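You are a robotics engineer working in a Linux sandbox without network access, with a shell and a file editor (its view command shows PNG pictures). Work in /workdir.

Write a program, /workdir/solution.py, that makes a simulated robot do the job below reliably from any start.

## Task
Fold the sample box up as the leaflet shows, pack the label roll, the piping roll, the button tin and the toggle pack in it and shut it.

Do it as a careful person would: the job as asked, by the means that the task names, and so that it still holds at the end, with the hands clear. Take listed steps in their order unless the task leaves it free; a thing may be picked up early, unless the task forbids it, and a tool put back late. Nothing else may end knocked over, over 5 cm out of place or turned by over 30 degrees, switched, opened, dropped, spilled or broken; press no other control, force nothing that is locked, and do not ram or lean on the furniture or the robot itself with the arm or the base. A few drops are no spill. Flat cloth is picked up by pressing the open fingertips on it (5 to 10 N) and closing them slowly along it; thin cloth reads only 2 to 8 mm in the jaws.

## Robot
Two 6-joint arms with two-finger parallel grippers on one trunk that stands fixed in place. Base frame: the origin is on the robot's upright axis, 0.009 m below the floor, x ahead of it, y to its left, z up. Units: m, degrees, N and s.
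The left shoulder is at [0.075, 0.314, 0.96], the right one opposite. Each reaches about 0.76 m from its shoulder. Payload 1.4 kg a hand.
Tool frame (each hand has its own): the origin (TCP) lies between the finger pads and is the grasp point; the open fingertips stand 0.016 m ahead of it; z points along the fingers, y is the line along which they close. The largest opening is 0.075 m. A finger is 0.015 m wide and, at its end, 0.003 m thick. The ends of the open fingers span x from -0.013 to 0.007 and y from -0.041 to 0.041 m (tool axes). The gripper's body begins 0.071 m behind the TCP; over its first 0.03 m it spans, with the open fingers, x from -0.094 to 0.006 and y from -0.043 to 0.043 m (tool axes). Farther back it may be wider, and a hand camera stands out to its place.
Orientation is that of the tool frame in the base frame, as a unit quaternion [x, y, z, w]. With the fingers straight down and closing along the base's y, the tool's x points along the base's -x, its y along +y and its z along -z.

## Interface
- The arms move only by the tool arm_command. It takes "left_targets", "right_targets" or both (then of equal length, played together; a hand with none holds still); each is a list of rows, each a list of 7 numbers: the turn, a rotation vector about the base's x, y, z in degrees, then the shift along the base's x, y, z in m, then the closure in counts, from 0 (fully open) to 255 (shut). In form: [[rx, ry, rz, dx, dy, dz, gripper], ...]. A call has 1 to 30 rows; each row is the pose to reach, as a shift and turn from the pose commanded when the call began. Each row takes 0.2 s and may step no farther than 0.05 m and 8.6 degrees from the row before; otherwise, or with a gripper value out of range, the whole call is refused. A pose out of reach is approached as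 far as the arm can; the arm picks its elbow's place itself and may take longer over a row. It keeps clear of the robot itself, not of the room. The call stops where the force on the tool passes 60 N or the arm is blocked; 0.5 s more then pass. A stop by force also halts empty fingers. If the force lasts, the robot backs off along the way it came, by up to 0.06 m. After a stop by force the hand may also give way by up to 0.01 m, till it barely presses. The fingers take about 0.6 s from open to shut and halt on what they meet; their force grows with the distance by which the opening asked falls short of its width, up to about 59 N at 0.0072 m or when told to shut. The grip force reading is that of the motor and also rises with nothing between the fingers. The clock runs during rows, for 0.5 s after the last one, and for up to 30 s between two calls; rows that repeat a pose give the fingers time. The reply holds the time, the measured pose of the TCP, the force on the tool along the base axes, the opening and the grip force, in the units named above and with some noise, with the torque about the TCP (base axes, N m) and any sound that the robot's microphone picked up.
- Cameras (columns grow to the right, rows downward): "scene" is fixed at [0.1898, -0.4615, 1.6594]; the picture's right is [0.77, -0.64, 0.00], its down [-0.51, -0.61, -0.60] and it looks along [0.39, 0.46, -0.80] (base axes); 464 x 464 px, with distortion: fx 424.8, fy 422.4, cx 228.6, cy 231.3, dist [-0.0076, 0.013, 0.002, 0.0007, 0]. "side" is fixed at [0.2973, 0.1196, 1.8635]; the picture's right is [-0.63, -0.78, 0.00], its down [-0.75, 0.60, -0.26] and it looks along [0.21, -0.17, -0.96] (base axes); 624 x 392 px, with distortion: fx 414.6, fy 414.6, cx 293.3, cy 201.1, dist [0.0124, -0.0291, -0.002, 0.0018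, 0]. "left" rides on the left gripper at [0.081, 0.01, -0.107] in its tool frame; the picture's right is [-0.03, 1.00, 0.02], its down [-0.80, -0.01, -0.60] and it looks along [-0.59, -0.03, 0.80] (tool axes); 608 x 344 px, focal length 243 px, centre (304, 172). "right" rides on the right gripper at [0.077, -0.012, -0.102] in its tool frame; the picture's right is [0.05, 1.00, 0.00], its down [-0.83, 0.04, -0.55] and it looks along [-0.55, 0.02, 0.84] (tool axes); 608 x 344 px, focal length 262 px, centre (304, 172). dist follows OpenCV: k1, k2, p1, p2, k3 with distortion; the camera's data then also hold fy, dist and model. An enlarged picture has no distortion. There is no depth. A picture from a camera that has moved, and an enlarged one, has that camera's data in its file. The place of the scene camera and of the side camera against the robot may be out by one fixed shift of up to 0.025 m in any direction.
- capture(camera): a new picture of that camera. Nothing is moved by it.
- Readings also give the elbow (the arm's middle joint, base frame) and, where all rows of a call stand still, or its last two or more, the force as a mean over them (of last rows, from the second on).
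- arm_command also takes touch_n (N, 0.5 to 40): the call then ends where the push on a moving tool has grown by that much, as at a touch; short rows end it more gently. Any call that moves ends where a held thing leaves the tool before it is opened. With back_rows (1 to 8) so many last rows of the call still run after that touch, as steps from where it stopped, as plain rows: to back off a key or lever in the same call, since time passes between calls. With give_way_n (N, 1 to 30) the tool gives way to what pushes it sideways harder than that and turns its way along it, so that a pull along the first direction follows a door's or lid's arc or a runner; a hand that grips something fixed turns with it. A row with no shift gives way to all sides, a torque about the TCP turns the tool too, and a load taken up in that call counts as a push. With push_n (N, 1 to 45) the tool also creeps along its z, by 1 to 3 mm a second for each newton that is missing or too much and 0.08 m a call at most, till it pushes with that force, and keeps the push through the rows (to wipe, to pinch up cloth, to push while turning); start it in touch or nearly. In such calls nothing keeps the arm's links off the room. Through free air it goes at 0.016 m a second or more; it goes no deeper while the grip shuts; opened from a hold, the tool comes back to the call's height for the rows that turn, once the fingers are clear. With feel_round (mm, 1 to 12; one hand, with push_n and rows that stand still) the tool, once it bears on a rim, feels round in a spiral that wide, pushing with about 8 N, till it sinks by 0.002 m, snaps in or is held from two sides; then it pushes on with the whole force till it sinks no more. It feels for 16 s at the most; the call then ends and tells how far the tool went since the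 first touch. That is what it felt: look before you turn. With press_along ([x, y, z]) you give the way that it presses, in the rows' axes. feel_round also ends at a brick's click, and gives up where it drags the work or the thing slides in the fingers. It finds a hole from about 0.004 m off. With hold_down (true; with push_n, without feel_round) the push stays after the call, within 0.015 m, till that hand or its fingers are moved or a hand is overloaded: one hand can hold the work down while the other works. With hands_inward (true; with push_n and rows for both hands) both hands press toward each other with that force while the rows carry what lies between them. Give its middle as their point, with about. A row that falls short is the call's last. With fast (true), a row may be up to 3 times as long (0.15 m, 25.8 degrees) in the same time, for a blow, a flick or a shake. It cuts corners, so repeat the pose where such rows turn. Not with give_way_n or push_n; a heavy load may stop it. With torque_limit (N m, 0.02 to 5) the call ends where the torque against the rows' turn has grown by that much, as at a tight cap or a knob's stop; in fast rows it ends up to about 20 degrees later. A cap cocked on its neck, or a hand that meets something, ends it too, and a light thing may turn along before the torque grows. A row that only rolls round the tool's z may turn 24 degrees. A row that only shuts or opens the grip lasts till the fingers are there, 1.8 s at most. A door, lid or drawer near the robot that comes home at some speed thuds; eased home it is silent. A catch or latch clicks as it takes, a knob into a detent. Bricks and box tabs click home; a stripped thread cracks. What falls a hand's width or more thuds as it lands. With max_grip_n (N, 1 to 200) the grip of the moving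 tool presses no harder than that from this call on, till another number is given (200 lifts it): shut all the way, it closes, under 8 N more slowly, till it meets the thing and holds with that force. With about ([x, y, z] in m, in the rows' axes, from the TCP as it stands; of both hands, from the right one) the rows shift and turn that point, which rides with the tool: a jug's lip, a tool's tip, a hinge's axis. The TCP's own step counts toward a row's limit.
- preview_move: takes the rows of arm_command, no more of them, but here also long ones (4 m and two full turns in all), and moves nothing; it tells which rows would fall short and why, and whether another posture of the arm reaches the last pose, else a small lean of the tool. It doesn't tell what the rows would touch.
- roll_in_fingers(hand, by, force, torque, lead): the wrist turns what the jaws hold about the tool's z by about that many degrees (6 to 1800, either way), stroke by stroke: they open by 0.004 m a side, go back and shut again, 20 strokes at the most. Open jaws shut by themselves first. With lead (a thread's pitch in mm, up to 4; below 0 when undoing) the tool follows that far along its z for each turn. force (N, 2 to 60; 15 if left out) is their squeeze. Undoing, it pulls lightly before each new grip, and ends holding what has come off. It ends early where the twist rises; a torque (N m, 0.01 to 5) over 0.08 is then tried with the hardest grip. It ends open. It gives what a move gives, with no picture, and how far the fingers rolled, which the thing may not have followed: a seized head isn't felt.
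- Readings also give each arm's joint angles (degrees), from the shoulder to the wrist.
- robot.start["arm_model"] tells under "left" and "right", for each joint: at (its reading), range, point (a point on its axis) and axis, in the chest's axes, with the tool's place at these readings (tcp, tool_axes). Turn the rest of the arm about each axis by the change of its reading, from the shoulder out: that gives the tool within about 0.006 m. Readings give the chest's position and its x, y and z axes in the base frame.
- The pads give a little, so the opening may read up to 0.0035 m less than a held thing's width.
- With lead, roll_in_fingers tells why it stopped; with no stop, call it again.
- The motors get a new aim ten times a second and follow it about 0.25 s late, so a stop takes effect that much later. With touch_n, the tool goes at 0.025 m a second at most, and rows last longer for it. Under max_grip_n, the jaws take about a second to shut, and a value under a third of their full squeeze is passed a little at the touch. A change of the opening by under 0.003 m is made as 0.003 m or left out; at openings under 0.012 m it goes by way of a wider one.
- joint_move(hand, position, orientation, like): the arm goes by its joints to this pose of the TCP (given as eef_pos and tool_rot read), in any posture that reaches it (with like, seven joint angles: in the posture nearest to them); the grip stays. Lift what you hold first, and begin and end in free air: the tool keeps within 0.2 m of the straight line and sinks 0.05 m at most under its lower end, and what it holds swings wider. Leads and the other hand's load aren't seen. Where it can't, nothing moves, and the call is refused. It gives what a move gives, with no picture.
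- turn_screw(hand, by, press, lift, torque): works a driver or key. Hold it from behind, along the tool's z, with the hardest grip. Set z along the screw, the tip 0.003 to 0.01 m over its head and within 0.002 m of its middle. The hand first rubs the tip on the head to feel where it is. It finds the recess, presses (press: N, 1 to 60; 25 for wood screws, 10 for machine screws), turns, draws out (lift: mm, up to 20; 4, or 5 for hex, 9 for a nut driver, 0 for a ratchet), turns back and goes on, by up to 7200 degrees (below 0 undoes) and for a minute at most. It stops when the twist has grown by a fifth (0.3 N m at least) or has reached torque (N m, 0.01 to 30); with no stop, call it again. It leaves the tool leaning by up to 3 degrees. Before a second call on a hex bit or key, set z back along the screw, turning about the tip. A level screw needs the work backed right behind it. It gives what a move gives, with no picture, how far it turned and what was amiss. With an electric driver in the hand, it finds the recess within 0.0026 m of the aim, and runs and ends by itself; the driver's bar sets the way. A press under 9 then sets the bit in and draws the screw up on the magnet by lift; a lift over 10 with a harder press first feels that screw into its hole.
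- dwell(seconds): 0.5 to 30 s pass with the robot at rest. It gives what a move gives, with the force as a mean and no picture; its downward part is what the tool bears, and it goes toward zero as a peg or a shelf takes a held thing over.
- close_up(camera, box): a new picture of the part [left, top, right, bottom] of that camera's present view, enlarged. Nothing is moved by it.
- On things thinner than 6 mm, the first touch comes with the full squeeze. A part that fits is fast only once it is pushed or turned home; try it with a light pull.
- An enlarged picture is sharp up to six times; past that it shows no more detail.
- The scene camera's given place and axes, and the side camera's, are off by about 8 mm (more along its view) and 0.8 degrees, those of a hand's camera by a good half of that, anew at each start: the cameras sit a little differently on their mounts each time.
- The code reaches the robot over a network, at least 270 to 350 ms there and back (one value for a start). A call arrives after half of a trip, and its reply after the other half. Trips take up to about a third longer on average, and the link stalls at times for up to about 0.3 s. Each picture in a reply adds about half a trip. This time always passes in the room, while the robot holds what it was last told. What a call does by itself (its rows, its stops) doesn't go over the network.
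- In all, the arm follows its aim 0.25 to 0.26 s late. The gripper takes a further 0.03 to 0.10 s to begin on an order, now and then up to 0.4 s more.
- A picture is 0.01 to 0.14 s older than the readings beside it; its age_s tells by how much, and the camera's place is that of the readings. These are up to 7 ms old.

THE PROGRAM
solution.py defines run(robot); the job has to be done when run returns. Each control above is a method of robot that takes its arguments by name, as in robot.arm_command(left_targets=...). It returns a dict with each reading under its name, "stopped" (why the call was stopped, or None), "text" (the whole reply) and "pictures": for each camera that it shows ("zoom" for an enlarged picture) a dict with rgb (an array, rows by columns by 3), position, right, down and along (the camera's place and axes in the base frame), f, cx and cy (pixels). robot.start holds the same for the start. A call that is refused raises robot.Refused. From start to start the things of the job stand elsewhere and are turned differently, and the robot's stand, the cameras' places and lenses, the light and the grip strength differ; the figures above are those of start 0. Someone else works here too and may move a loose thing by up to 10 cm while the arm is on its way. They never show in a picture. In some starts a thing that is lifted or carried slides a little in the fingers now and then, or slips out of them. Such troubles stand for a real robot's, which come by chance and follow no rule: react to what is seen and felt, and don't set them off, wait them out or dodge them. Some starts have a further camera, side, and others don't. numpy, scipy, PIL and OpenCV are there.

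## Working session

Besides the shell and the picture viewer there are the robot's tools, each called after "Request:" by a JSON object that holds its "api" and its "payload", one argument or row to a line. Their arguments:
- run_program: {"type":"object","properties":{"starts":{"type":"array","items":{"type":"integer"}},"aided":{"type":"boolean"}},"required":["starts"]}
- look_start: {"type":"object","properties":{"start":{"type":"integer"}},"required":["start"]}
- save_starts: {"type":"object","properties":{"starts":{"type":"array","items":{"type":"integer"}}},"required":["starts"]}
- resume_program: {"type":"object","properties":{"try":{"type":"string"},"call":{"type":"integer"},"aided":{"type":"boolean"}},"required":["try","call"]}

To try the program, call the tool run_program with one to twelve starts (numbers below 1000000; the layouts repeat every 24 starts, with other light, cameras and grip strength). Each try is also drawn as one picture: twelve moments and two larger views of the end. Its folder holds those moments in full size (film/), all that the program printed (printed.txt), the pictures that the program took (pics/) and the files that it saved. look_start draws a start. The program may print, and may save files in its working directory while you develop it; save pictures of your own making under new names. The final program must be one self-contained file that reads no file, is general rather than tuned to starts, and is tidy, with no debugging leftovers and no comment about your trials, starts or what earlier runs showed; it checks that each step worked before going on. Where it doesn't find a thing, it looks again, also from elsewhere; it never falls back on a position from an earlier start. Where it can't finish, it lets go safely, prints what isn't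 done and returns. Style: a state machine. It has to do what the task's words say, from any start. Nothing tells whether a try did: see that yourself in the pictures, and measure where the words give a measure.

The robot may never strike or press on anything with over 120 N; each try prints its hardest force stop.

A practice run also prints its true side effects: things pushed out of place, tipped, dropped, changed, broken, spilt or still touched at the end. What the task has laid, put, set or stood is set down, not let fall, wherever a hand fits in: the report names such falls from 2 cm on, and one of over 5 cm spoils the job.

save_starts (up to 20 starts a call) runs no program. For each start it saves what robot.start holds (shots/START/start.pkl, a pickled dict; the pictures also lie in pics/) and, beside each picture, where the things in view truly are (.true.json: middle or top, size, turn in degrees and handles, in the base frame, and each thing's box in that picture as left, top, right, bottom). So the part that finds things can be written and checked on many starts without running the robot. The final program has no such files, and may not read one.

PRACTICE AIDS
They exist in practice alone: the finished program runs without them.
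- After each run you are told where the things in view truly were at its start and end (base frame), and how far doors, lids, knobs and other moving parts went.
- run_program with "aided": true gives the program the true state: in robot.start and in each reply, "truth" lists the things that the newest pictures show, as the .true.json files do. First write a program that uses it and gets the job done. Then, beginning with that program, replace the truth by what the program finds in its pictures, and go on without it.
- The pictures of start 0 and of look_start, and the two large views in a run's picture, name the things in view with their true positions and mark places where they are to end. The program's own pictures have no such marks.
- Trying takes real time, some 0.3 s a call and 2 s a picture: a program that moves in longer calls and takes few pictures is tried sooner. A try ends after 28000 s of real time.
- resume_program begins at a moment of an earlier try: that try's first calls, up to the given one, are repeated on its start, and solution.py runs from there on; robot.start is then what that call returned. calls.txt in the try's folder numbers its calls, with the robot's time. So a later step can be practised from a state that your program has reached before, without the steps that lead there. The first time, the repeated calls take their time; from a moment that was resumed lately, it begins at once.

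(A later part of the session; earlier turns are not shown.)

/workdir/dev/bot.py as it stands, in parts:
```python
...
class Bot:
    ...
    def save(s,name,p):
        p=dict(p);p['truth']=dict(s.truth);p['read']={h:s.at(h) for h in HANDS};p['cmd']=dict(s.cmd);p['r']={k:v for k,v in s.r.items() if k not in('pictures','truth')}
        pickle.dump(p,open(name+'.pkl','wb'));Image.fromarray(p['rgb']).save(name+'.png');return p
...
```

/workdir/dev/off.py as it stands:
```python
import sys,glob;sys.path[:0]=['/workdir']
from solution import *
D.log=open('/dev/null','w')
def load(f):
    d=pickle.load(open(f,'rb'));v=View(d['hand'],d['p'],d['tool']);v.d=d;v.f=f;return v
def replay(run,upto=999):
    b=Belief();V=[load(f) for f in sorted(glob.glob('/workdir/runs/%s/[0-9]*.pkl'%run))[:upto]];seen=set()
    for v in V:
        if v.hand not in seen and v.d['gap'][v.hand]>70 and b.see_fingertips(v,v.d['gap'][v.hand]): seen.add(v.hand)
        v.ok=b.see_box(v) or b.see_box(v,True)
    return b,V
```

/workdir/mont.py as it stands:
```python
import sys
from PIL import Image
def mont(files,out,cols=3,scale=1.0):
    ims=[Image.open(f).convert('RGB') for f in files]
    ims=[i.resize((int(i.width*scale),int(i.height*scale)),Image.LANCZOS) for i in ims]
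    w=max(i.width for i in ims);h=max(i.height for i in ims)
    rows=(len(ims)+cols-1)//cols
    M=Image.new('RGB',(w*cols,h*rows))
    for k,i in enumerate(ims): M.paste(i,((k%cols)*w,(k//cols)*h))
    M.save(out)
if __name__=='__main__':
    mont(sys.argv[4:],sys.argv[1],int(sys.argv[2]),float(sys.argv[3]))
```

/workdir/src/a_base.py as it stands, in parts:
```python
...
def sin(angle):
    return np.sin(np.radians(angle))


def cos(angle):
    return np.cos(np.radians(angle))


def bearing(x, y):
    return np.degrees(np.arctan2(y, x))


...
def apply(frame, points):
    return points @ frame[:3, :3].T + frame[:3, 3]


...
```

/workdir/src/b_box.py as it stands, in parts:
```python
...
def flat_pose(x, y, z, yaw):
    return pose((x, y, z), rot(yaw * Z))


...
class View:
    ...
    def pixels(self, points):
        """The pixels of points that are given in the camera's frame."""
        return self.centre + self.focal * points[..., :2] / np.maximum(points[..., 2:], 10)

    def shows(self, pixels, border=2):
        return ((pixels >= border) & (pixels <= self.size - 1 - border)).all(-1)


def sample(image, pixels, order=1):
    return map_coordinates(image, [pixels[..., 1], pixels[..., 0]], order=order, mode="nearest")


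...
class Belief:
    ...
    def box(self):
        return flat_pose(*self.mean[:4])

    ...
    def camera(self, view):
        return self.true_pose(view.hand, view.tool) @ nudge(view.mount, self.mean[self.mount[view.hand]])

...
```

```bash
cd /workdir; ls dev; wc dev/*.py
```

```text
__pycache__
bot.py
cal.py
dry.py
flat.py
kin.py
off.py
ops.py
top.py
   89   353  5689 dev/bot.py
   95   367  6242 dev/cal.py
   15    49   742 dev/dry.py
   99   226  5980 dev/flat.py
   58   132  2765 dev/kin.py
   11    37   522 dev/off.py
  216   677 17255 dev/ops.py
   21    53  1085 dev/top.py
  604  1894 40280 total
```

```bash
cd /workdir && cat dev/ops.py; cat /tmp/u.py
```

```text
from cal import *
import re
SG={'left':-1,'right':1};OTHER={'left':'right','right':'left'}
def cs(a): return np.cos(np.radians(a)),np.sin(np.radians(a))
def ori(h,out=0,lean=0,twist=0):
    s=SG[h];return rot([0,1,0],s*lean)@rot([1,0,0],out)@rz(s*twist)@aim([0,0,-1],[0,-1,0])
LID=pose([0,.185,0],rz(180))
class Op(Rob):
    def init(s):
        s.des={h:Way(s.at(h),75,np.zeros(3),TIP) for h in HANDS};s.sg={h:np.zeros(6) for h in HANDS};s.S=np.eye(4)
        s.G=pose([0,0,s.B[2,3]],rz(-90))
    def sync(s,S=None):
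        if S is not None: s.S=S
        s.B=true_box(s.seen if 'sample box' in s.seen else s.truth)@s.S
    def clash(s,tag=''):
        a={h+'_targets':[[*map(float,rv(T[:3,:3]@s.cmd[h][:3,:3].T)),*map(float,T[:3,3]-s.cmd[h][:3,3]+A(0,SG[h]*d,0)),0.] for d in np.arange(0,.05,.005)] for h in HANDS for T in [s.at(h)]}
        t=s.robot.preview_move(**a)['text'];s.n+=1;m=re.search(r'row (\d+)',t);print('   clear',tag,m and 10*(int(m[1])-1),m and 'other arm' in t)
    def rep(s,tag='',cam=None):
        if cam: s.cap(cam)
        b=s.truth.get('sample box',{});D=inv(s.B)@true_box(s.seen if 'sample box' in s.seen else s.truth)@s.S
        ang=' '.join('%s=%.0f'%(''.join(w[0] for w in n.split()),t['now']) for n,t in sorted(s.seen.items()) if 'now' in t and abs(t['now']-s.__dict__.setdefault('last',{}).get(n,0))>1.4)
        s.last.update({n:t['now'] for n,t in s.seen.items() if 'now' in t and abs(t['now']-s.last.get(n,0))>1.4})
        print('[%d]'%s.n,tag,'|',ang,'| box',np.round(D[:3,3]*1000).astype(int),'%.0f'%rv(D[:3,:3])[2],b.get('tilt'),*['| %s %s F%s'%(h[0],s.tip(h,s.des[h].pt),np.round(s.force(h)).astype(int)) for h in HANDS if s.tip(h)[2]<175 and not(s.des[h].F[2]<-10 and h==getattr(s,'holder',None))])
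    def GW(s,xyz,R,gap=None,F=(0,0,0),pt=TIP): return Way(s.G@pose(np.asarray(xyz)/1000-R@pt,R),gap,s.G[:3,:3]@np.asarray(F,float),pt)
    def here(s,h,dz=0,gap=None,F=(0,0,0)):
        T=s.true(h);T[2,3]+=dz/1000;return Way(T,gap,s.B[:3,:3]@np.asarray(F,float),s.des[h].pt)
    def travel(s,clear=70,**w):
        out={}
        for h,e in w.items():
            z=s.B[2,3]+(clear+16)/1000;a=s.true(h);b=e.T.copy();a[2,3]=max(a[2,3],z);b[2,3]=max(b[2,3],z)
            qa,qb=ik(h,a),ik(h,b);O=np.zeros(3);out[h]=[s.here(h),Way(a,None,O,TIP)]
            for t in np.linspace(0,1,7)[1:]:
                T=fk(h,qa+(qb-qa)*t);T[2,3]=max(T[2,3],min(a[2,3],b[2,3]));out[h].append(Way(T,e.gap,O,TIP))
            out[h].append(e)
        return s.go(step=.04,turn=7,**out)
    def park(s,*hs,clear=90): s.travel(clear,**{h:s.GW([SG[h]*400,280,180],ori(h),75) for h in hs})
    def calibrate(s):
        s.park('left','right');c=tf(inv(s.G)@s.B,A(0,.03,0))*1000
        for h in HANDS:
            for i,(d,o) in enumerate((((60,0,150),(10,0,0)),((100,-30,90),(0,0,0)),((60,-20,100),(20,30,0)),((0,-80,110),(0,0,90)),((40,-40,110),(30,10,-40)))):
                p=c+A(SG[h]*d[0],d[1],d[2]);p[1]=min(p[1],410);p[0]=SG[h]*max(SG[h]*p[0],0)
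                s.travel(**{h:s.GW(p,ori(h,*o),75)})
                s.look(h,s.tips(h) if i==0 else None)
            s.park(h)
    def pick(s,h,name):
        t=s.truth[name];p=tf(inv(s.G),np.array(t['centre']))*1000;p[2]=5
        yaw=np.degrees(np.arctan2(-(p[0]-SG[h]*300),p[1]-60))
        if name=='toggle pack':
            y=t['yaw']+(0 if t['size'][0]>t['size'][1] else 90);yaw+=(y-yaw+90)%180-90
        s.tilt=np.clip((p[1]-290)*.25,-20,20);R=rz(yaw)@ori(h,s.tilt)
        s.travel(**{h:s.GW(p+A(0,0,40),R,75)});s.go(step=.01,**{h:s.GW(p,R,75)})
        if 1: s.jaws(h,0,max_grip_n=14);print('pick',name,s.r[h+'_finger_gap'],s.r[h+'_finger_force'],s.r['clock'])
    def jaws(s,h,gap,**kw):
        s.des[h]=s.des[h]._replace(gap=gap);s.play({h:[(s.cmd[h],cnt(gap))]},**kw)
    def put(s,h,way):
        up=way._replace(T=pose([0,0,.02])@way.T);s.travel(**{h:up});g=s.r[h+'_finger_gap']*1000
        s.go(step=.005,**{h:[way,way._replace(F=A(0,0,-2))]});s.jaws(h,g+12 if g>30 else 66,max_grip_n=200)
    def slide(s,h,at,goal,turn,twist,N=6):
        "press on the point at (station mm) and carry it to goal (table mm), turning"
        p=tf(inv(s.G)@s.B,A(*at,1.5)/1000)*1000;g=A(*goal,1.5);d=(g-p)/max(np.linalg.norm(g-p),15,abs(turn)*.6)
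        def w(t,dz=0,F=0,mu=0):
            x=p+(g-p)*t+A(0,0,dz)
            return s.GW(x,rz(twist+turn*t)@ori(h,np.clip((x[1]-380)*.25,0,35)*(abs(turn)<60)),75,F=A(0,0,-F)+mu*F*d)
        def st(t): pass
        s.travel(**{h:w(0,15)});st('above');s.go(step=.005,**{h:[w(0),w(0,0,N)]});st('down')
        for k in(0,.5):
            s.go(step=.01,turn=4,**{h:[w(k+t,0,N,.5) for t in np.linspace(0,.5,5)]});st('moved')
        s.go(**{h:[s.here(h),s.here(h,40)]})
        s.sync();print('slid',tf(inv(s.G)@s.B,A(*at,0)/1000)*1000,rv((inv(s.G)@s.B)[:3,:3])[2])
    def hold(s,h,xy,o=(15,32,0),F=18):
        R=ori(h,*o);s.travel(**{h:s.W([*xy,15],R,0)});s.go(step=.005,**{h:[s.W([*xy,2],R),s.W([*xy,1],R,F=(0,0,-3))]})
        s.go(**{h:s.here(h,F=(0,0,-F))});s.held=s.here(h);s.holder=h;s.anchor=s.real(h,TIP)
    def brace(s,F): return s.held._replace(F=s.B[:3,:3]@np.asarray(F,float))
    def arc(s,hinge,u,R,a,r,fr=0,ft=0,o=0,gap=None,pt=TIP):
        c,n=cs(a);u=A(*u,0);Z=A(0,0,1);e=c*u+n*Z;t=-n*u+c*Z
        return s.W(A(*hinge,0)[:3]+r*e-o*t,R,gap,F=-fr*e+ft*t,pt=pt)
    def real(s,h,pt): return s.tip(h,pt)-.25*s.force(h)
    def polar(s,h,hinge,u,pt,o=0):
        d=s.real(h,pt)-A(*hinge,0)[:3]-(s.real(OTHER[h],TIP)-s.anchor)*A(1,1,0);x,z=d@A(*u,0),d[2];r=np.hypot(x,z);return (np.degrees(np.arctan2(z,x)+o/r)+60)%360-60,r
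    def crank(s,h,hinge,u,R,pt,top,fr,ft,ftmax,r0,edge,name,o=0,da=11):
        U=A(*u,0);a,r=s.polar(h,hinge,u,pt,o);log=[];stall=0
        for i in range(30):
            a1=min(a+da,top+4);c,n=cs(a1);f=fr(a1);t=min(ft,.3*max(a1,0));rc=r if edge else r+np.clip(r0-r,-4,4)
            w=s.arc(hinge,u,R(a1),a1,rc,f,t,o,pt=pt);w=w._replace(T=pose(w.F*.00025)@w.T)
            s.go(step=.005,**{h:w,OTHER[h]:s.brace(U*.4*(f*c+t*n)-A(0,0,20))})
            b,r=s.polar(h,hinge,u,pt,o);F=s.force(h);c,n=cs(b)
            log.append('%.0f/%.0f r%.0f f%.0f,%.1f'%(b,s.truth.get(name,{'now':-99})['now'],r,-F@(c*U+A(0,0,n)),F@(-n*U+A(0,0,c))))
            if edge and (np.linalg.norm(F)<4 or b-a>45): print('  slipped',log);return False
            stall+=(ft>=ftmax or b>125) and b-a<2.5;ft=np.clip(ft+np.clip((a1-b)*.09,-2.5,1),1,ftmax)
            a=b
            if a>top or stall>=2: break
        print('  crank',' | '.join(log));return True
    def lift(s,h,hinge,u,L,R,top,name,fr=lambda a:np.interp(a,[15,25,45],[11,13,12]),fmax=8,da=11):
        pt=TIP-R.T@A(*u,0)*.002;U=A(*u,0);e=A(*hinge,0)[:3]+L*U
        s.travel(**{h:s.W(e+8*U+A(0,0,10),R,0,pt=pt)})
        s.go(step=.004,**{h:[s.W(e+8*U-A(0,0,1.5),R,F=(0,0,-1.5),pt=pt),s.W(e-A(0,0,1.5),R,F=-6*U-A(0,0,1.5),pt=pt),s.W(e-A(0,0,1.5),R,F=-7*U-A(0,0,3),pt=pt)]});s.rep('at edge')
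        s.go(**{h:s.here(h,F=-fr(0)*U),OTHER[h]:s.brace(.4*fr(0)*U-A(0,0,20))})
        ok=s.crank(h,hinge,u,lambda a:R,pt,top,fr,.44*fmax,fmax,L,True,name,0,da)
        if ok: s.go(hold=10,**{h:s.here(h,F=.8*s.force(h))})
        s.go(step=.008,**{h:[s.here(h),s.here(h,30)]});s.rep('released')
    def side(s,h,x=86.45,L=47.45,top=150,name=' side',out=5):
        g=SG[h];s.travel(**{k:s.W([SG[k]*150,0,70],ori(k,out,10),0) for k in HANDS});s.hold(OTHER[h],(-g*15,0),(15,38,0));s.sync();s.anchor=s.real(OTHER[h],TIP)
        s.lift(h,(g*x,0),(g,0),L,ori(h,out),42,h+name);s.dump();s.over(h,(g*x,0),(g,0),L,lambda a:ori(h,out,np.interp(a,[60,130],[45,15])),top,h+name)
    def over(s,h,hinge,u,L,R,top,name,fmax=8):
        U=A(*u,0);e=A(*hinge,0)[:3];r=.62*L;pt=TIP
        s.go(**{h:[s.W(e+(L+12)*U+A(0,0,L+15),R(130)),s.W(e+(L+8)*U+A(0,0,6),R(0))]})
        s.go(step=.005,**{h:[s.arc(hinge,u,R(0),20,r,o=2),s.arc(hinge,u,R(0),45,r,0,2,2)]});s.rep('under')
        s.crank(h,hinge,u,R,pt,top,lambda a:0,3,fmax,r,False,name,2,15)
        s.call('dwell',seconds=5)
        s.go(step=.008,**{h:[s.arc(hinge,u,R(max(a,90)),a,r+3,0,0,3) for a in np.linspace(min(top,150)-10,50,6)]});s.rep('released')
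    def ready(s): s.travel(**{k:s.W([SG[k]*150,0,70],ori(k,5,10),0) for k in HANDS})
    def ear(s,h,f,top=143):
        g=SG[h];H=A(g*87.5,f*68.25,22);r=27 if f>0 else 20
        def w(a,gap,b=None,dz=0):
            c,n=cs(a);return s.W(H+r*A(-g*n,f*c,0)+A(0,0,dz),rz(g*f*(a if b is None else b)+(180 if f<0 else 0))@ori(h,np.interp(a,[40,120],[18,0])*(f>0)),gap)
        a0=25 if f<0 else 0
        s.travel(**{h:w(0,40,a0)});s.rep('ear in')
        s.go(**{h:[w(a0*t,40-35*t,a0) for t in np.linspace(0,1,6)]});s.rep('ear grip')
        s.go(**{h:[w(a,5) for a in np.linspace(a0,70,5)]});s.rep('ear70')
        s.go(**{h:[w(a,5) for a in np.linspace(70,top,5)]});s.rep('ear top');s.call('dwell',seconds=5)
        s.go(**{h:[w(a,5) for a in np.linspace(top,80,5)]+[w(80,30),w(80,30),w(80,30,dz=45)]});s.rep('ear rel')
    def ears(s,h):
        s.ready();s.hold(OTHER[h],(-SG[h]*50,0),(10,22,0),12);s.sync();s.ear(h,-1);s.ear(h,1)
    def front1(s):
        s.ready();s.hold('left',(-35,25),(15,30,0));s.sync()
        s.lift('right',(15,-71.7),(0,-1),97.3,ori('right',0,0,90),36,'front wall',lambda a:6.5,4.5,7)
    def track(s,fmax,gain=.7,chunk=1,tag=None,step=.006,**w):
        "follow the ways, learning the force that it takes"
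        if not hasattr(s,'extra'): s.extra={h:np.zeros(3) for h in HANDS}
        n=len(next(iter(w.values())))
        for i in range(0,n,chunk):
            s.go(step=step,**{h:[e._replace(F=e.F+s.extra[h],T=pose((e.F+s.extra[h])*.00025)@e.T) for e in v[i:i+chunk]] for h,v in w.items()})
            for h,v in w.items():
                e=v[i:i+chunk][-1];J=jac(h,s.q(h),e.pt)[:3];K=inv(J@np.diag(1/KP)@J.T)
                d=tf(s.des[h].T,e.pt)-tf(s.at(h),e.pt);F=s.extra[h]+gain*K@d;s.extra[h]=F*min(1,fmax/np.linalg.norm(F))
            if tag: s.rep('%s%d %s'%(tag,i,np.round(tf(inv(s.B)@e.T,e.pt)*1000).astype(int)))
    def fway(s,x=40,up=11):
        h='right';R=ori(h,0,0,90);k=(R.T@A(0,1,0))[1]
        def way(a,f,back=0):
            e=lambda a:A(0,-cs(a)[0],cs(a)[1]);n=lambda a:A(0,-cs(a)[1],-cs(a)[0])
            p=A(x,-71.7,0)+46.9*e(a)+6.6*e(a+min(f,90));t=np.clip((a+f-60)/25,0,1)
            p=p+(1-t)*(43.8*e(a+f)+1.5*n(a+f)+A(0,-3,-up))+t*((43.8-up)*e(a+f)+2.5*n(a+f))
            gap=np.interp(a,[30,70],[0,45]) if f<90 else p[1]-1.2+73.2+np.interp(f,[90,105,125],[8,6,0])
            l=np.interp(a,[15,45],[20,0]);return s.W(np.maximum(p-A(0,back-up*cs(l)[1],0),A(-999,-999,0)),rot([1,0,0],l)@R,gap,pt=TIP+A(0,k*(gap/2+1.2),0)/1000)
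        return way
    def front2(s):
        h='right';way=s.fway();s.extra={h:np.zeros(3) for h in HANDS}
        a=s.truth['front wall']['now'];f=s.truth['wall top']['now']+s.truth['inner wall']['now']
        s.travel(80,right=way(a,f,10));s.go(step=.005,right=way(a,f)._replace(F=s.B[:3,1]*2));s.rep('on edge');s.extra[h]=s.B[:3,1]*3
        s.track(12,right=[way(t,22) for t in np.linspace(a,90,10)[1:]]+[way(92,25)]);s.rep('up');s.dump()
        s.track(7,tag='top',right=[way(90,t) for t in np.arange(45,151,15)]);s.dump()
    def carry(s,goal,turn):
        h='right';s.sync(np.eye(4));R=ori(h,0);T=pose(A(87,0,22)/1000-R@TIP,R)
        s.travel(right=s.W([87,0,22],R,45));s.jaws(h,0,max_grip_n=20);print('gap',s.r['right_finger_gap'])
        B1=s.G@pose(A(*goal,0)/1000,rz(turn))
        s.go(step=.015,right=[Way(blend(s.B,B1,t)@T,0,A(0,0,-.5),TIP) for t in np.linspace(0,1,10)])
        s.jaws(h,45,max_grip_n=200);s.go(right=s.here(h,60));s.sync();print('carried',(inv(s.G)@s.B)[:2,3]*1000,rv((inv(s.G)@s.B)[:3,:3])[2])
    def resync(s,h):
        T=s.at(h);s.call('joint_move',hand=h,position=list(map(float,T[:3,3])),orientation=list(map(float,Ro.from_matrix(T[:3,:3]).as_quat())));print('resync',(s.cmd[h]-T)[:3,3]*1000);s.cmd[h]=T
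    def lway(s,a,l,r=25,back=0):
        e=lambda a:A(-cs(a)[0],0,cs(a)[1]);n=lambda a:A(-cs(a)[1],0,-cs(a)[0])
        p=A(-71.7,0,0)+46.6*e(a)+r*e(a+l)+3.5*n(a+l)
        return s.W(p-A(back,0,0),ori('left',10,np.interp(a+l,[60,120,180],[55,35,30])),0)
    def back(s):
        h='left';s.sync(pose([0,0,0],rz(-90)));s.hold('right',(-5,30),(10,34,0),25);s.extra={h:np.zeros(3) for h in HANDS}
        w=lambda a,gap,T=0:s.W(A(-71.7,-81,0)+rot([0,1,0],a)@A(-93,0,14),ori(h,0,max(40-a,-20),90),gap,F=rot([0,1,0],a)@A(0,0,T))
        s.travel(left=w(0,40));s.jaws(h,0,max_grip_n=40);s.rep('grip')
        for a,T in((15,3),(30,8),(40,10),(50,10),(60,8),(70,6)): s.go(step=.008,left=w(a,0)._replace(F=A(0,0,T)));s.rep('lifted')
        s.call('dwell',seconds=4);s.go(left=[w(a,0) for a in(60,50,40)]);s.rep();s.jaws(h,40,max_grip_n=200);s.go(left=s.here(h,70));s.rep('let go')
        s.go(right=[s.here('right'),s.W([60,0,90],ori('right',10,30))],left=s.W([-260,-60,190],ori(h,10,20,40),0))
    def shut(s,r=40):
        h='left';s.sync();s.extra={h:np.zeros(3) for h in HANDS};R=ori('right',5,45)
        s.travel(right=s.W([95,0,32],R,0));s.go(right=s.W([78,0,32],R,0));s.cap('right')
        a=s.truth['back wall']['now'];l=s.truth['lid']['now'];st=s.W([77,0,32],R,0)
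        s.go(left=[s.lway(a,l,r,back=130),s.lway(a,l,r,back=30)]);s.rep()
        s.track(8,tag='b',chunk=2,left=[s.lway(t,l+5,r) for t in np.linspace(a,90,6)],right=[st]*6);s.dump()
        s.track(8,tag='l',left=[s.lway(91,t,r) for t in np.linspace(l+10,62,6)],right=[st]*6);s.dump()
    def back0(s):
        h='left';s.sync(pose([0,0,0],rz(-90)));s.hold('right',(-5,0),(10,32,0),20);s.extra={h:np.zeros(3) for h in HANDS}
        w=lambda a,gap,T=0:s.W(A(-71.7,0,0)+rot([0,1,0],a)@A(-183,0,12),ori(h,20,12-a),gap,F=rot([0,1,0],a)@A(-T,0,min(1.2,a*.1)))
        s.travel(left=w(0,40));s.jaws(h,0,max_grip_n=20)
        for b in(20,30,40,50): s.go(left=[w(a,0,min(4,a/6)) for a in np.linspace(b-10,b,3)],hold=2);s.rep('lifted')
        s.call('dwell',seconds=3);s.go(left=w(28,0));s.jaws(h,40,max_grip_n=200);s.go(left=s.here(h,45));s.rep('let go');s.dump()
        a=s.truth['back wall']['now'];l=s.truth['lid']['now']
        s.go(left=[s.W([-290,0,150],ori(h,10,30),0),s.lway(a,l,back=130),s.lway(a,l,back=40)]);s.rep()
        s.track(8,tag='b',chunk=2,left=[s.lway(t,l+5) for t in np.linspace(a,94,12)]);s.call('dwell',seconds=4)
        s.go(left=[s.lway(t,l,back=10) for t in np.linspace(85,45,6)]);s.rep('rel');s.go(right=[s.here('right'),s.W([60,0,90],ori('right',10,30))])
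    def tway(s,l,f,r=16,off=3.5,**k):
        e=lambda a:A(-cs(a)[0],0,cs(a)[1]);n=lambda a:A(-cs(a)[1],0,-cs(a)[0])
        return s.W(A(-71.7,0,46.6)+133.2*e(90+l)+r*e(90+l+f)+off*n(90+l+f),ori('right',5,55),0,**k)
    def pway(s,h,hinge,u,R0,d,psi,gap,N=0,dz=0,cmd=None):
        U=A(*u,0);k=np.sign((R0.T@U)[1]);R=rot(np.cross(U,[0,0,1]),psi)@R0
        return s.W(A(*hinge,1.5+dz)-d*U,R,gap if cmd is None else cmd,F=(0,0,-N),pt=A(.004,-k*(gap/2)/1000,.016))
    def pinch(s,h,hinge,u,L,R0,top=35,grip=13,N=22):
        d=66-L;w=lambda *a,**k:s.pway(h,hinge,u,R0,d,*a,**k);G=lambda:1000*s.r[h+'_finger_gap'];rep=lambda t:s.rep('%s gap %.1f f %.0f'%(t,G(),s.r[h+'_finger_force']))
        s.holder=None;s.travel(**{h:w(-3,75,0,15)});s.go(step=.005,**{h:[w(-3.5,75),w(-3.5,75,4),w(-3.5,75,N)]});rep('down')
        s.jaws(h,0,max_grip_n=grip);rep('grip')
        for p in np.arange(3,top+1,8): s.go(turn=2.5,**{h:w(p,G(),N,cmd=0)});rep('psi %d'%p)
    def crease(s,h,hinge,u,L,R0,top,goal=None,N=24,span=67):
        d=span-L;G=lambda:1000*s.r[h+'_finger_gap'];rep=lambda t:s.rep('%s gap %.1f f %.0f'%(t,G(),s.r[h+'_finger_force']))
        w=lambda *a,d=d,**k:s.pway(h,hinge,u,ori(h,8),d,*a,**k);U=A(*u,0);ax=np.cross(U,[0,0,1])
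        v=lambda psi,x,z,gap,N=0:s.W(A(*hinge,z)+x*U,rot(ax,psi)@R0,gap,F=(0,0,-N),pt=A(.004,0,.016))
        b=lambda x,z,gap,N=0:s.W(A(*hinge,z)+x*U,rot(ax,-35)@R0,gap,F=(0,0,-N),pt=A(.004,np.sign((R0.T@U)[1])*(gap/2+2)/1000,.016))
        s.holder=None;s.travel(**{h:w(-1,75,0,15)});s.go(step=.005,**{h:[w(-1,75),w(-1,75,4),w(-4,75,N)]})
        s.jaws(h,0,max_grip_n=11);rep('grip');d=G()-L
        s.go(turn=3,**{h:[w(p,np.sqrt(L*L-(d*cs(p)[1])**2)+d*cs(p)[0],N,cmd=0) for p in np.linspace(0,28,8)]});rep('rolled')
        s.call('dwell',seconds=3);rep('held')
        s.go(kw=dict(max_grip_n=200),**{h:[w(28,G(),N),w(28,75,N-5),w(24,75,0),w(15,75,0,20),b(L+10,30,55),b(L+10,1,55)]});rep('outside')
        s.go(step=.005,**{h:[b(L-17,1,55)]+[b(L-17,0,g,2) for g in(55,47,39,31,23,15)]});rep('under');s.jaws(h,0,max_grip_n=30);rep('faces')
        arc=lambda p,gap=0,N=3,r=12:v(p,-r*cs(p)[1],r*cs(p)[0],gap,N)
        s.go(**{h:[arc(p) for p in np.linspace(-35,top,12)]});rep('top');s.call('dwell',seconds=5);rep('held')
        p=.58*(90+top)-90;s.go(**{h:[arc(p) for p in np.linspace(top,p,8)]});s.jaws(h,30,max_grip_n=200);s.go(**{h:arc(p,30,0,L+15)});rep('off')
        if goal:
            s.sync();s.go(**{h:[w(0,75,0,L+10,d=42),w(0,75,0,15,d=42)]});s.go(step=.005,**{h:[w(8,75,d=42),w(8,75,N,d=42),w(30,68,N,d=42)]});rep('planted')
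            for g in(50,40,30,22): s.go(**{h:[w(30,G(),N,d=42),w(30,(G()+g)/2,N,d=42),w(30,g,N,d=42)]});rep('closing')
            s.call('dwell',seconds=5);rep('held');s.go(**{h:[w(30,g,N,d=42) for g in(30,40,50,60,70)]+[w(5,75,0,d=42),w(5,75,0,70,d=42)]});rep('off')
import sys;sys.path[:0]=['/workdir/dev']
from off import *
import warnings;warnings.simplefilter('ignore')
ims=[]
for st in range(12):
    b,V=pickle.load(open('/tmp/s%d.pkl'%st,'rb'));x,y=np.meshgrid(np.arange(850,60,-3.),np.arange(650,-650,-3.),indexing='ij');P=np.stack([x,y,0*x+b.table+5],-1);S=0;W=1e-9
    for v in V:
        c=apply(inv(b.camera(v)),P);u=v.pixels(c).astype('f4');l=cv2.connectedComponents(v.dark.astype('u1'))[1];g=cv2.dilate(np.isin(l,l[-3][l[-3]>0]).astype('u1'),np.ones((9,9)))
        w=(v.shows(u)&(c[...,2]>20)&(sample(g,u,0)==0))*(300/norm(c,axis=-1))**8;S=S+cv2.remap(v.colour.astype('f4'),u[...,0],u[...,1],1)*w[...,None];W=W+w[...,None]
    im=np.clip(S/W*220,0,255).astype('u1')
    for xx in(300,400,500,600):
        for yy in(-400,-200,0,200,400): cv2.circle(im,((650-yy)//3,(850-xx)//3),1,(255,0,255),-1)
    cv2.putText(im,str(st),(4,255),0,.6,(255,255,0),2);ims.append(im)
Image.fromarray(np.vstack([np.hstack(ims[i:i+3]) for i in(0,3,6,9)])).save('/workdir/v/m.png')
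```

View /workdir/v/m.png

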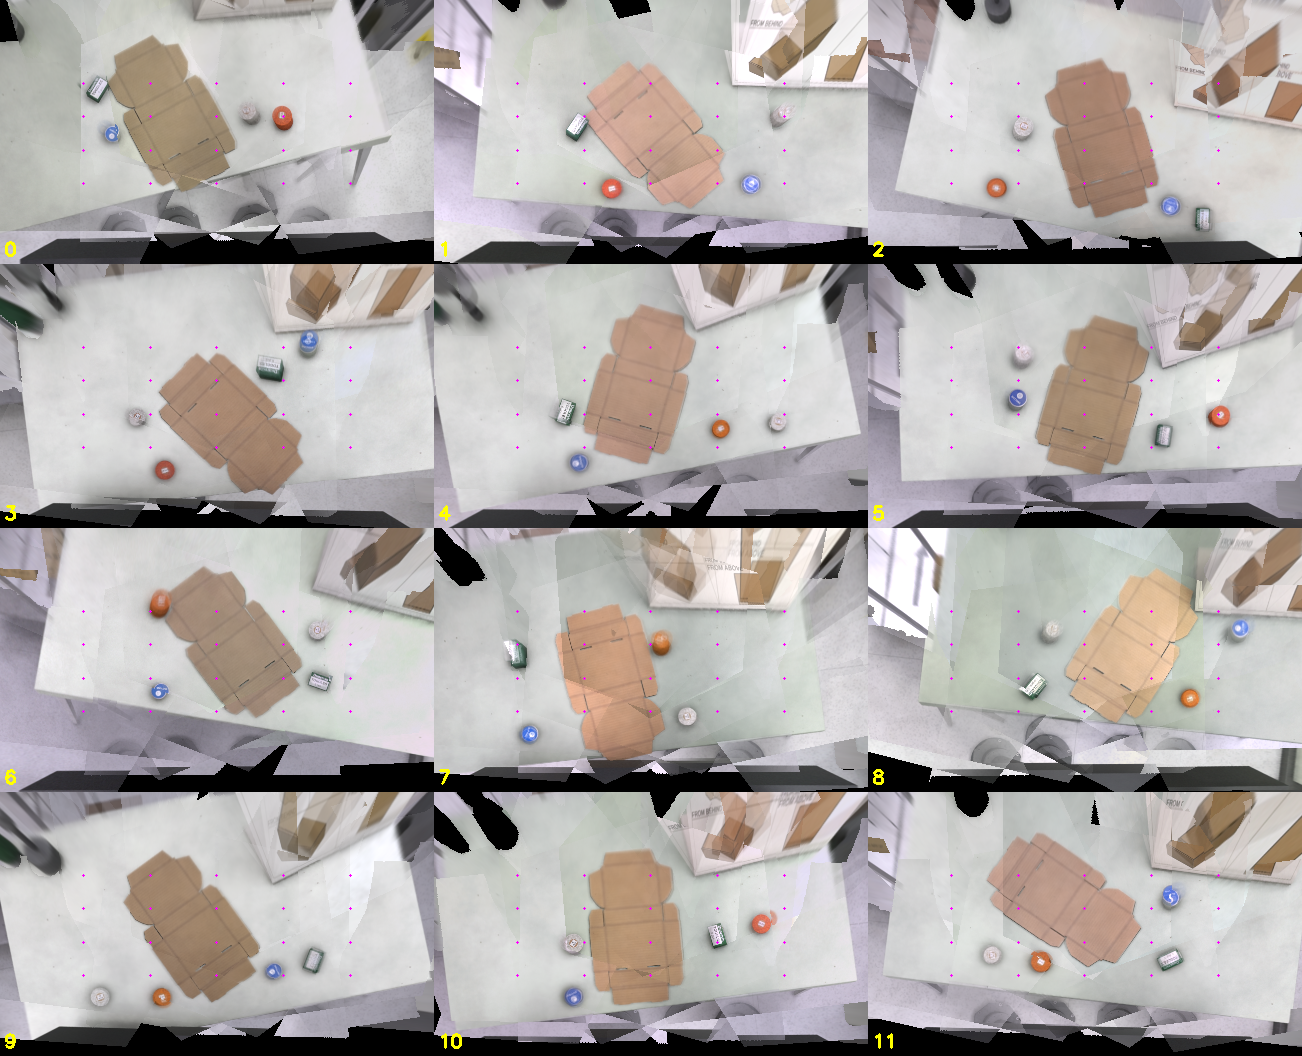

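```bash
cd /workdir && ls runs/053_start2 shots | head -60; python3 - <<'E'
import pickle
d=pickle.load(open('runs/053_start2/'+sorted(f for f in __import__('os').listdir('runs/053_start2') if f.endswith('.pkl'))[-1],'rb'))
for k,t in d['truth'].items():
    if 'now' not in t: print(t)
E
python3 mont.py v/a.png 3 1 runs/053_start2/0*.png
```

```text
runs/053_start2:
004.pkl
004.png
006.pkl
006.png
008.pkl
008.png
010.pkl
010.png
012.pkl
012.png
014.pkl
014.png
016.pkl
016.png
018.pkl
018.png
020.pkl
020.png
022.pkl
022.png
024.pkl
024.png
026.pkl
026.png
calls.txt
film
film.png
log.txt
pics
printed.txt
solution.py

shots:
0
1
10
11
2
3
4
5
6
7
8
9
{'name': 'sample box', 'centre': [0.395, -0.072, 0.741], 'size': [0.173, 0.143, 0.003], 'yaw': -75.0, 'tilt': 0, 'foot_top_z': [0.739, 0.742]}
{'name': 'label roll', 'centre': [0.477, 0.178, 0.75], 'corners': [[0.505, 0.177, 0.75], [0.458, 0.199, 0.75], [0.448, 0.18, 0.75], [0.496, 0.157, 0.75]], 'top_z': 0.76}
{'name': 'sample box inside', 'top': [0.397, -0.071, 0.742], 'size': [0.146, 0.106], 'yaw': -75.0}
{'name': 'piping roll', 'centre': [0.305, 0.258, 0.75], 'corners': [[0.334, 0.261, 0.75], [0.282, 0.276, 0.75], [0.276, 0.254, 0.75], [0.328, 0.24, 0.75]], 'top_z': 0.76}
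{'name': 'button tin', 'centre': [0.242, -0.261, 0.749], 'size': [0.054, 0.054, 0.019], 'yaw': 76.0, 'tilt': 0, 'foot_top_z': [0.739, 0.759]}
{'name': 'toggle pack', 'centre': [0.202, -0.356, 0.749], 'size': [0.058, 0.039, 0.019], 'yaw': -4.0, 'tilt': 0, 'foot_top_z': [0.739, 0.758]}
{'name': 'leaflet', 'centre': [0.595, -0.503, 0.872], 'size': [0.42, 0.193, 0.265], 'yaw': -102.0, 'tilt': 0, 'foot_top_z': [0.739, 1.005]}
```

View /workdir/v/a.png

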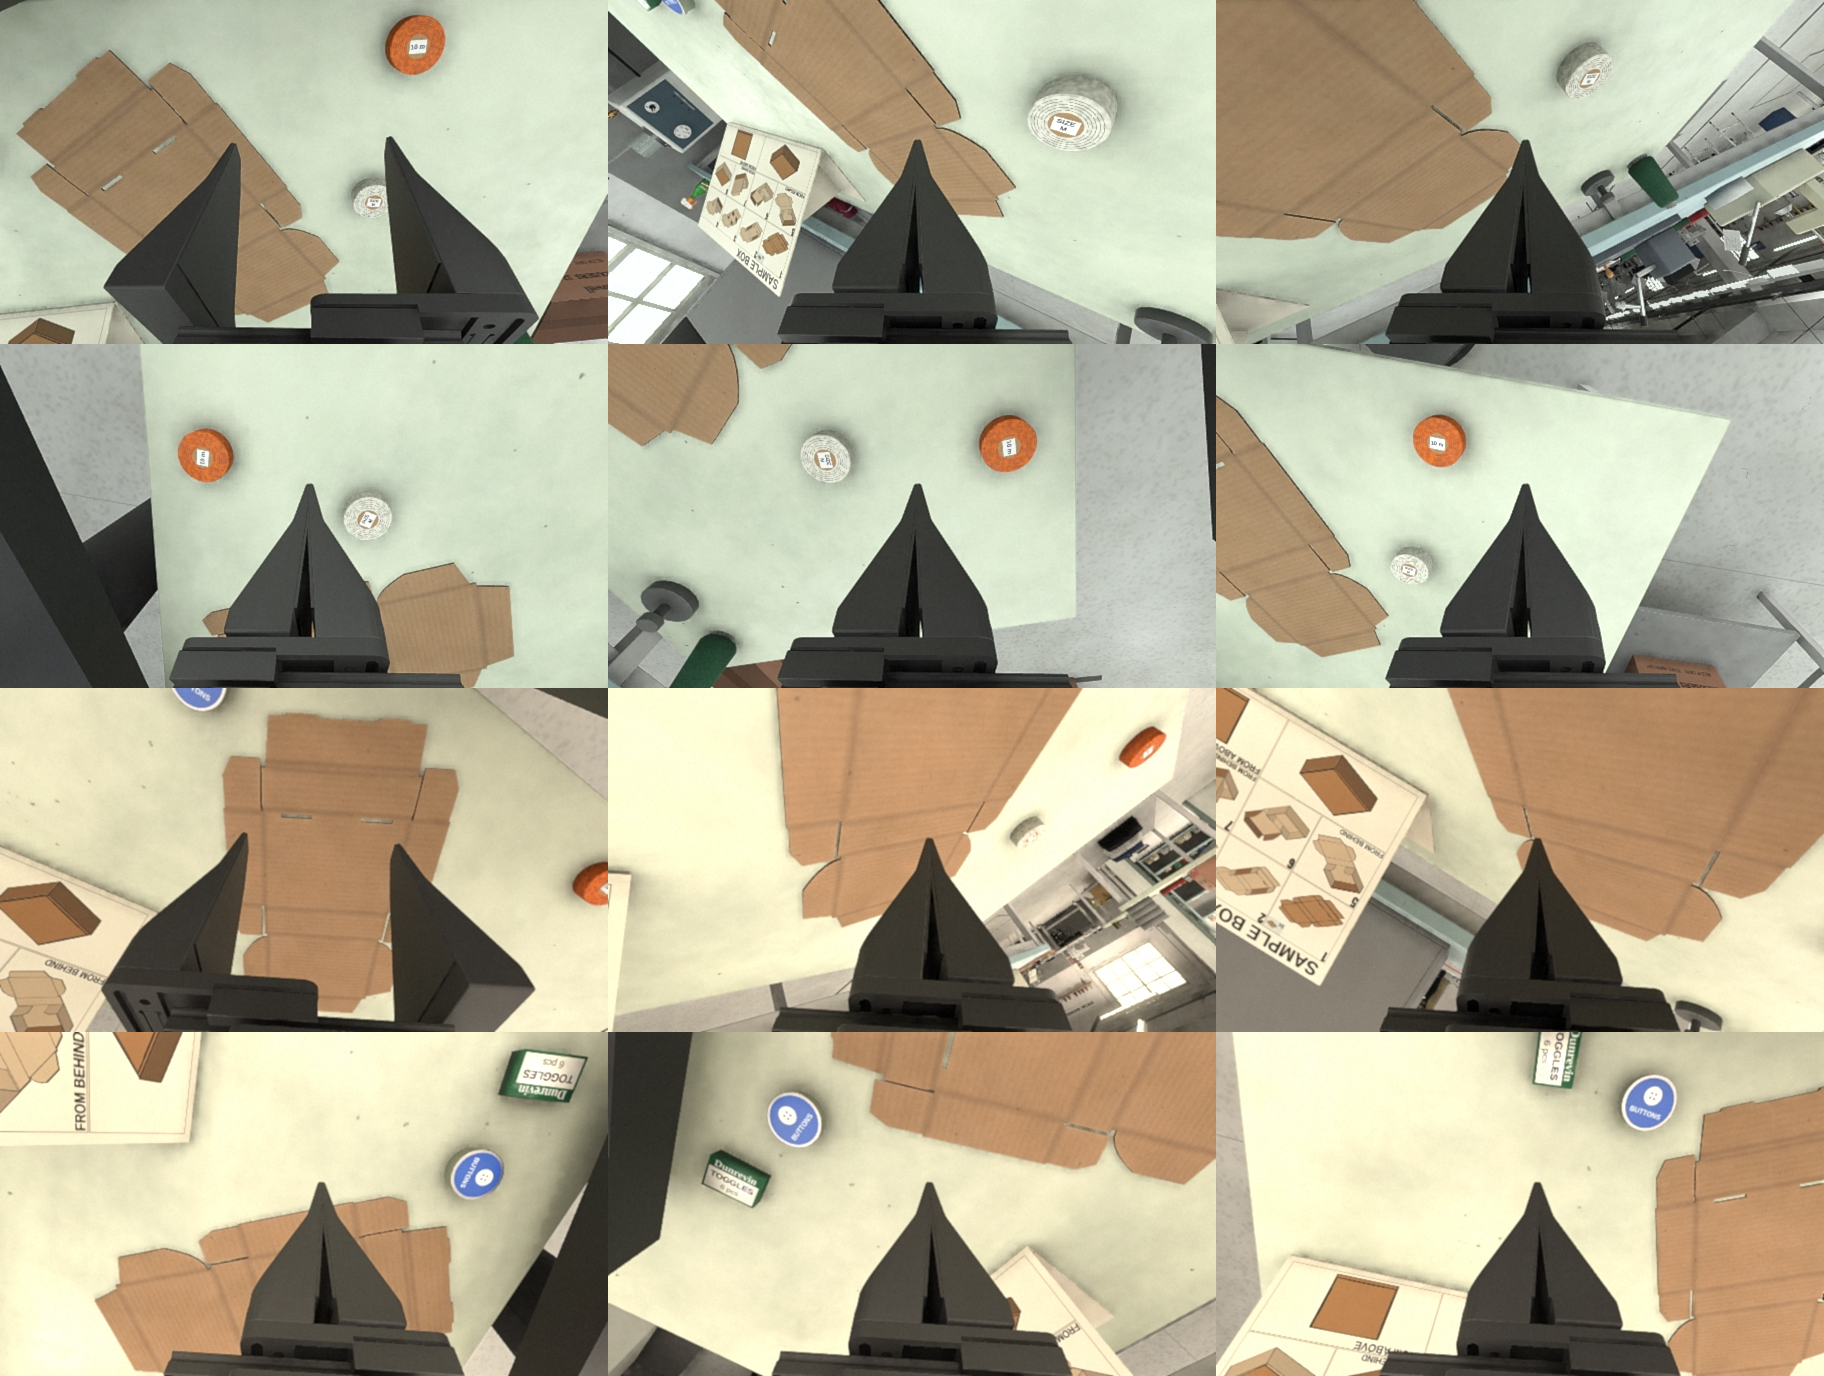

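```bash
cd /workdir && ls /tmp/s*.pkl | wc -l; cat > /tmp/l.py <<'E'
import sys;sys.path[:0]=['/workdir/dev']
from off import *
import json
ims=[]
for st in range(12):
    b,V=pickle.load(open('/tmp/s%d.pkl'%st,'rb'));T=V[-1].d['truth'];t=T['leaflet'];tb=V[-1].d['box']
    G=b.box@inv(flat_pose(*tb))
    print(st,t['centre'],t['size'],t['yaw'],'bearing %.0f'%bearing(*t['centre'][:2]),[(n,T[n]['centre'][:2],T[n].get('size')) for n in T if 'now' not in T[n] and n not in('leaflet','sample box','sample box inside','label roll','piping roll','button tin','toggle pack')])
    F=G@flat_pose(t['centre'][0]*1000,t['centre'][1]*1000,t['foot_top_z'][0]*1000,t['yaw'])
    s,u=np.meshgrid(np.arange(300,-20,-1.2),np.arange(-230,230,1.2),indexing='ij')
    P=apply(F,np.stack([u,-96.5+s*sin(20),s*cos(20)],-1))
    best=None
    for v in V:
        c=apply(inv(b.camera(v)),P);px=v.pixels(c).astype('f4');sc=(v.shows(px)&(c[...,2]>20)&~sample(v.dark,px,0)).mean()
        if best is None or sc>best[0]: best=sc,cv2.remap(v.rgb,px[...,0],px[...,1],cv2.INTER_CUBIC).clip(0,255).astype('u1')
    ims.append(best[1])
Image.fromarray(np.vstack([np.hstack(ims[i:i+4]) for i in(0,4,8)])).save('/workdir/v/a.png')
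E
python3 /tmp/l.py
```

```text
12Traceback (most recent call last):
  File "/tmp/l.py", line 6, in <module>
    b,V=pickle.load(open('/tmp/s%d.pkl'%st,'rb'));T=V[-1].d['truth'];t=T['leaflet'];tb=V[-1].d['box']
                                                                       ~^^^^^^^^^^^
KeyError: 'leaflet'
```

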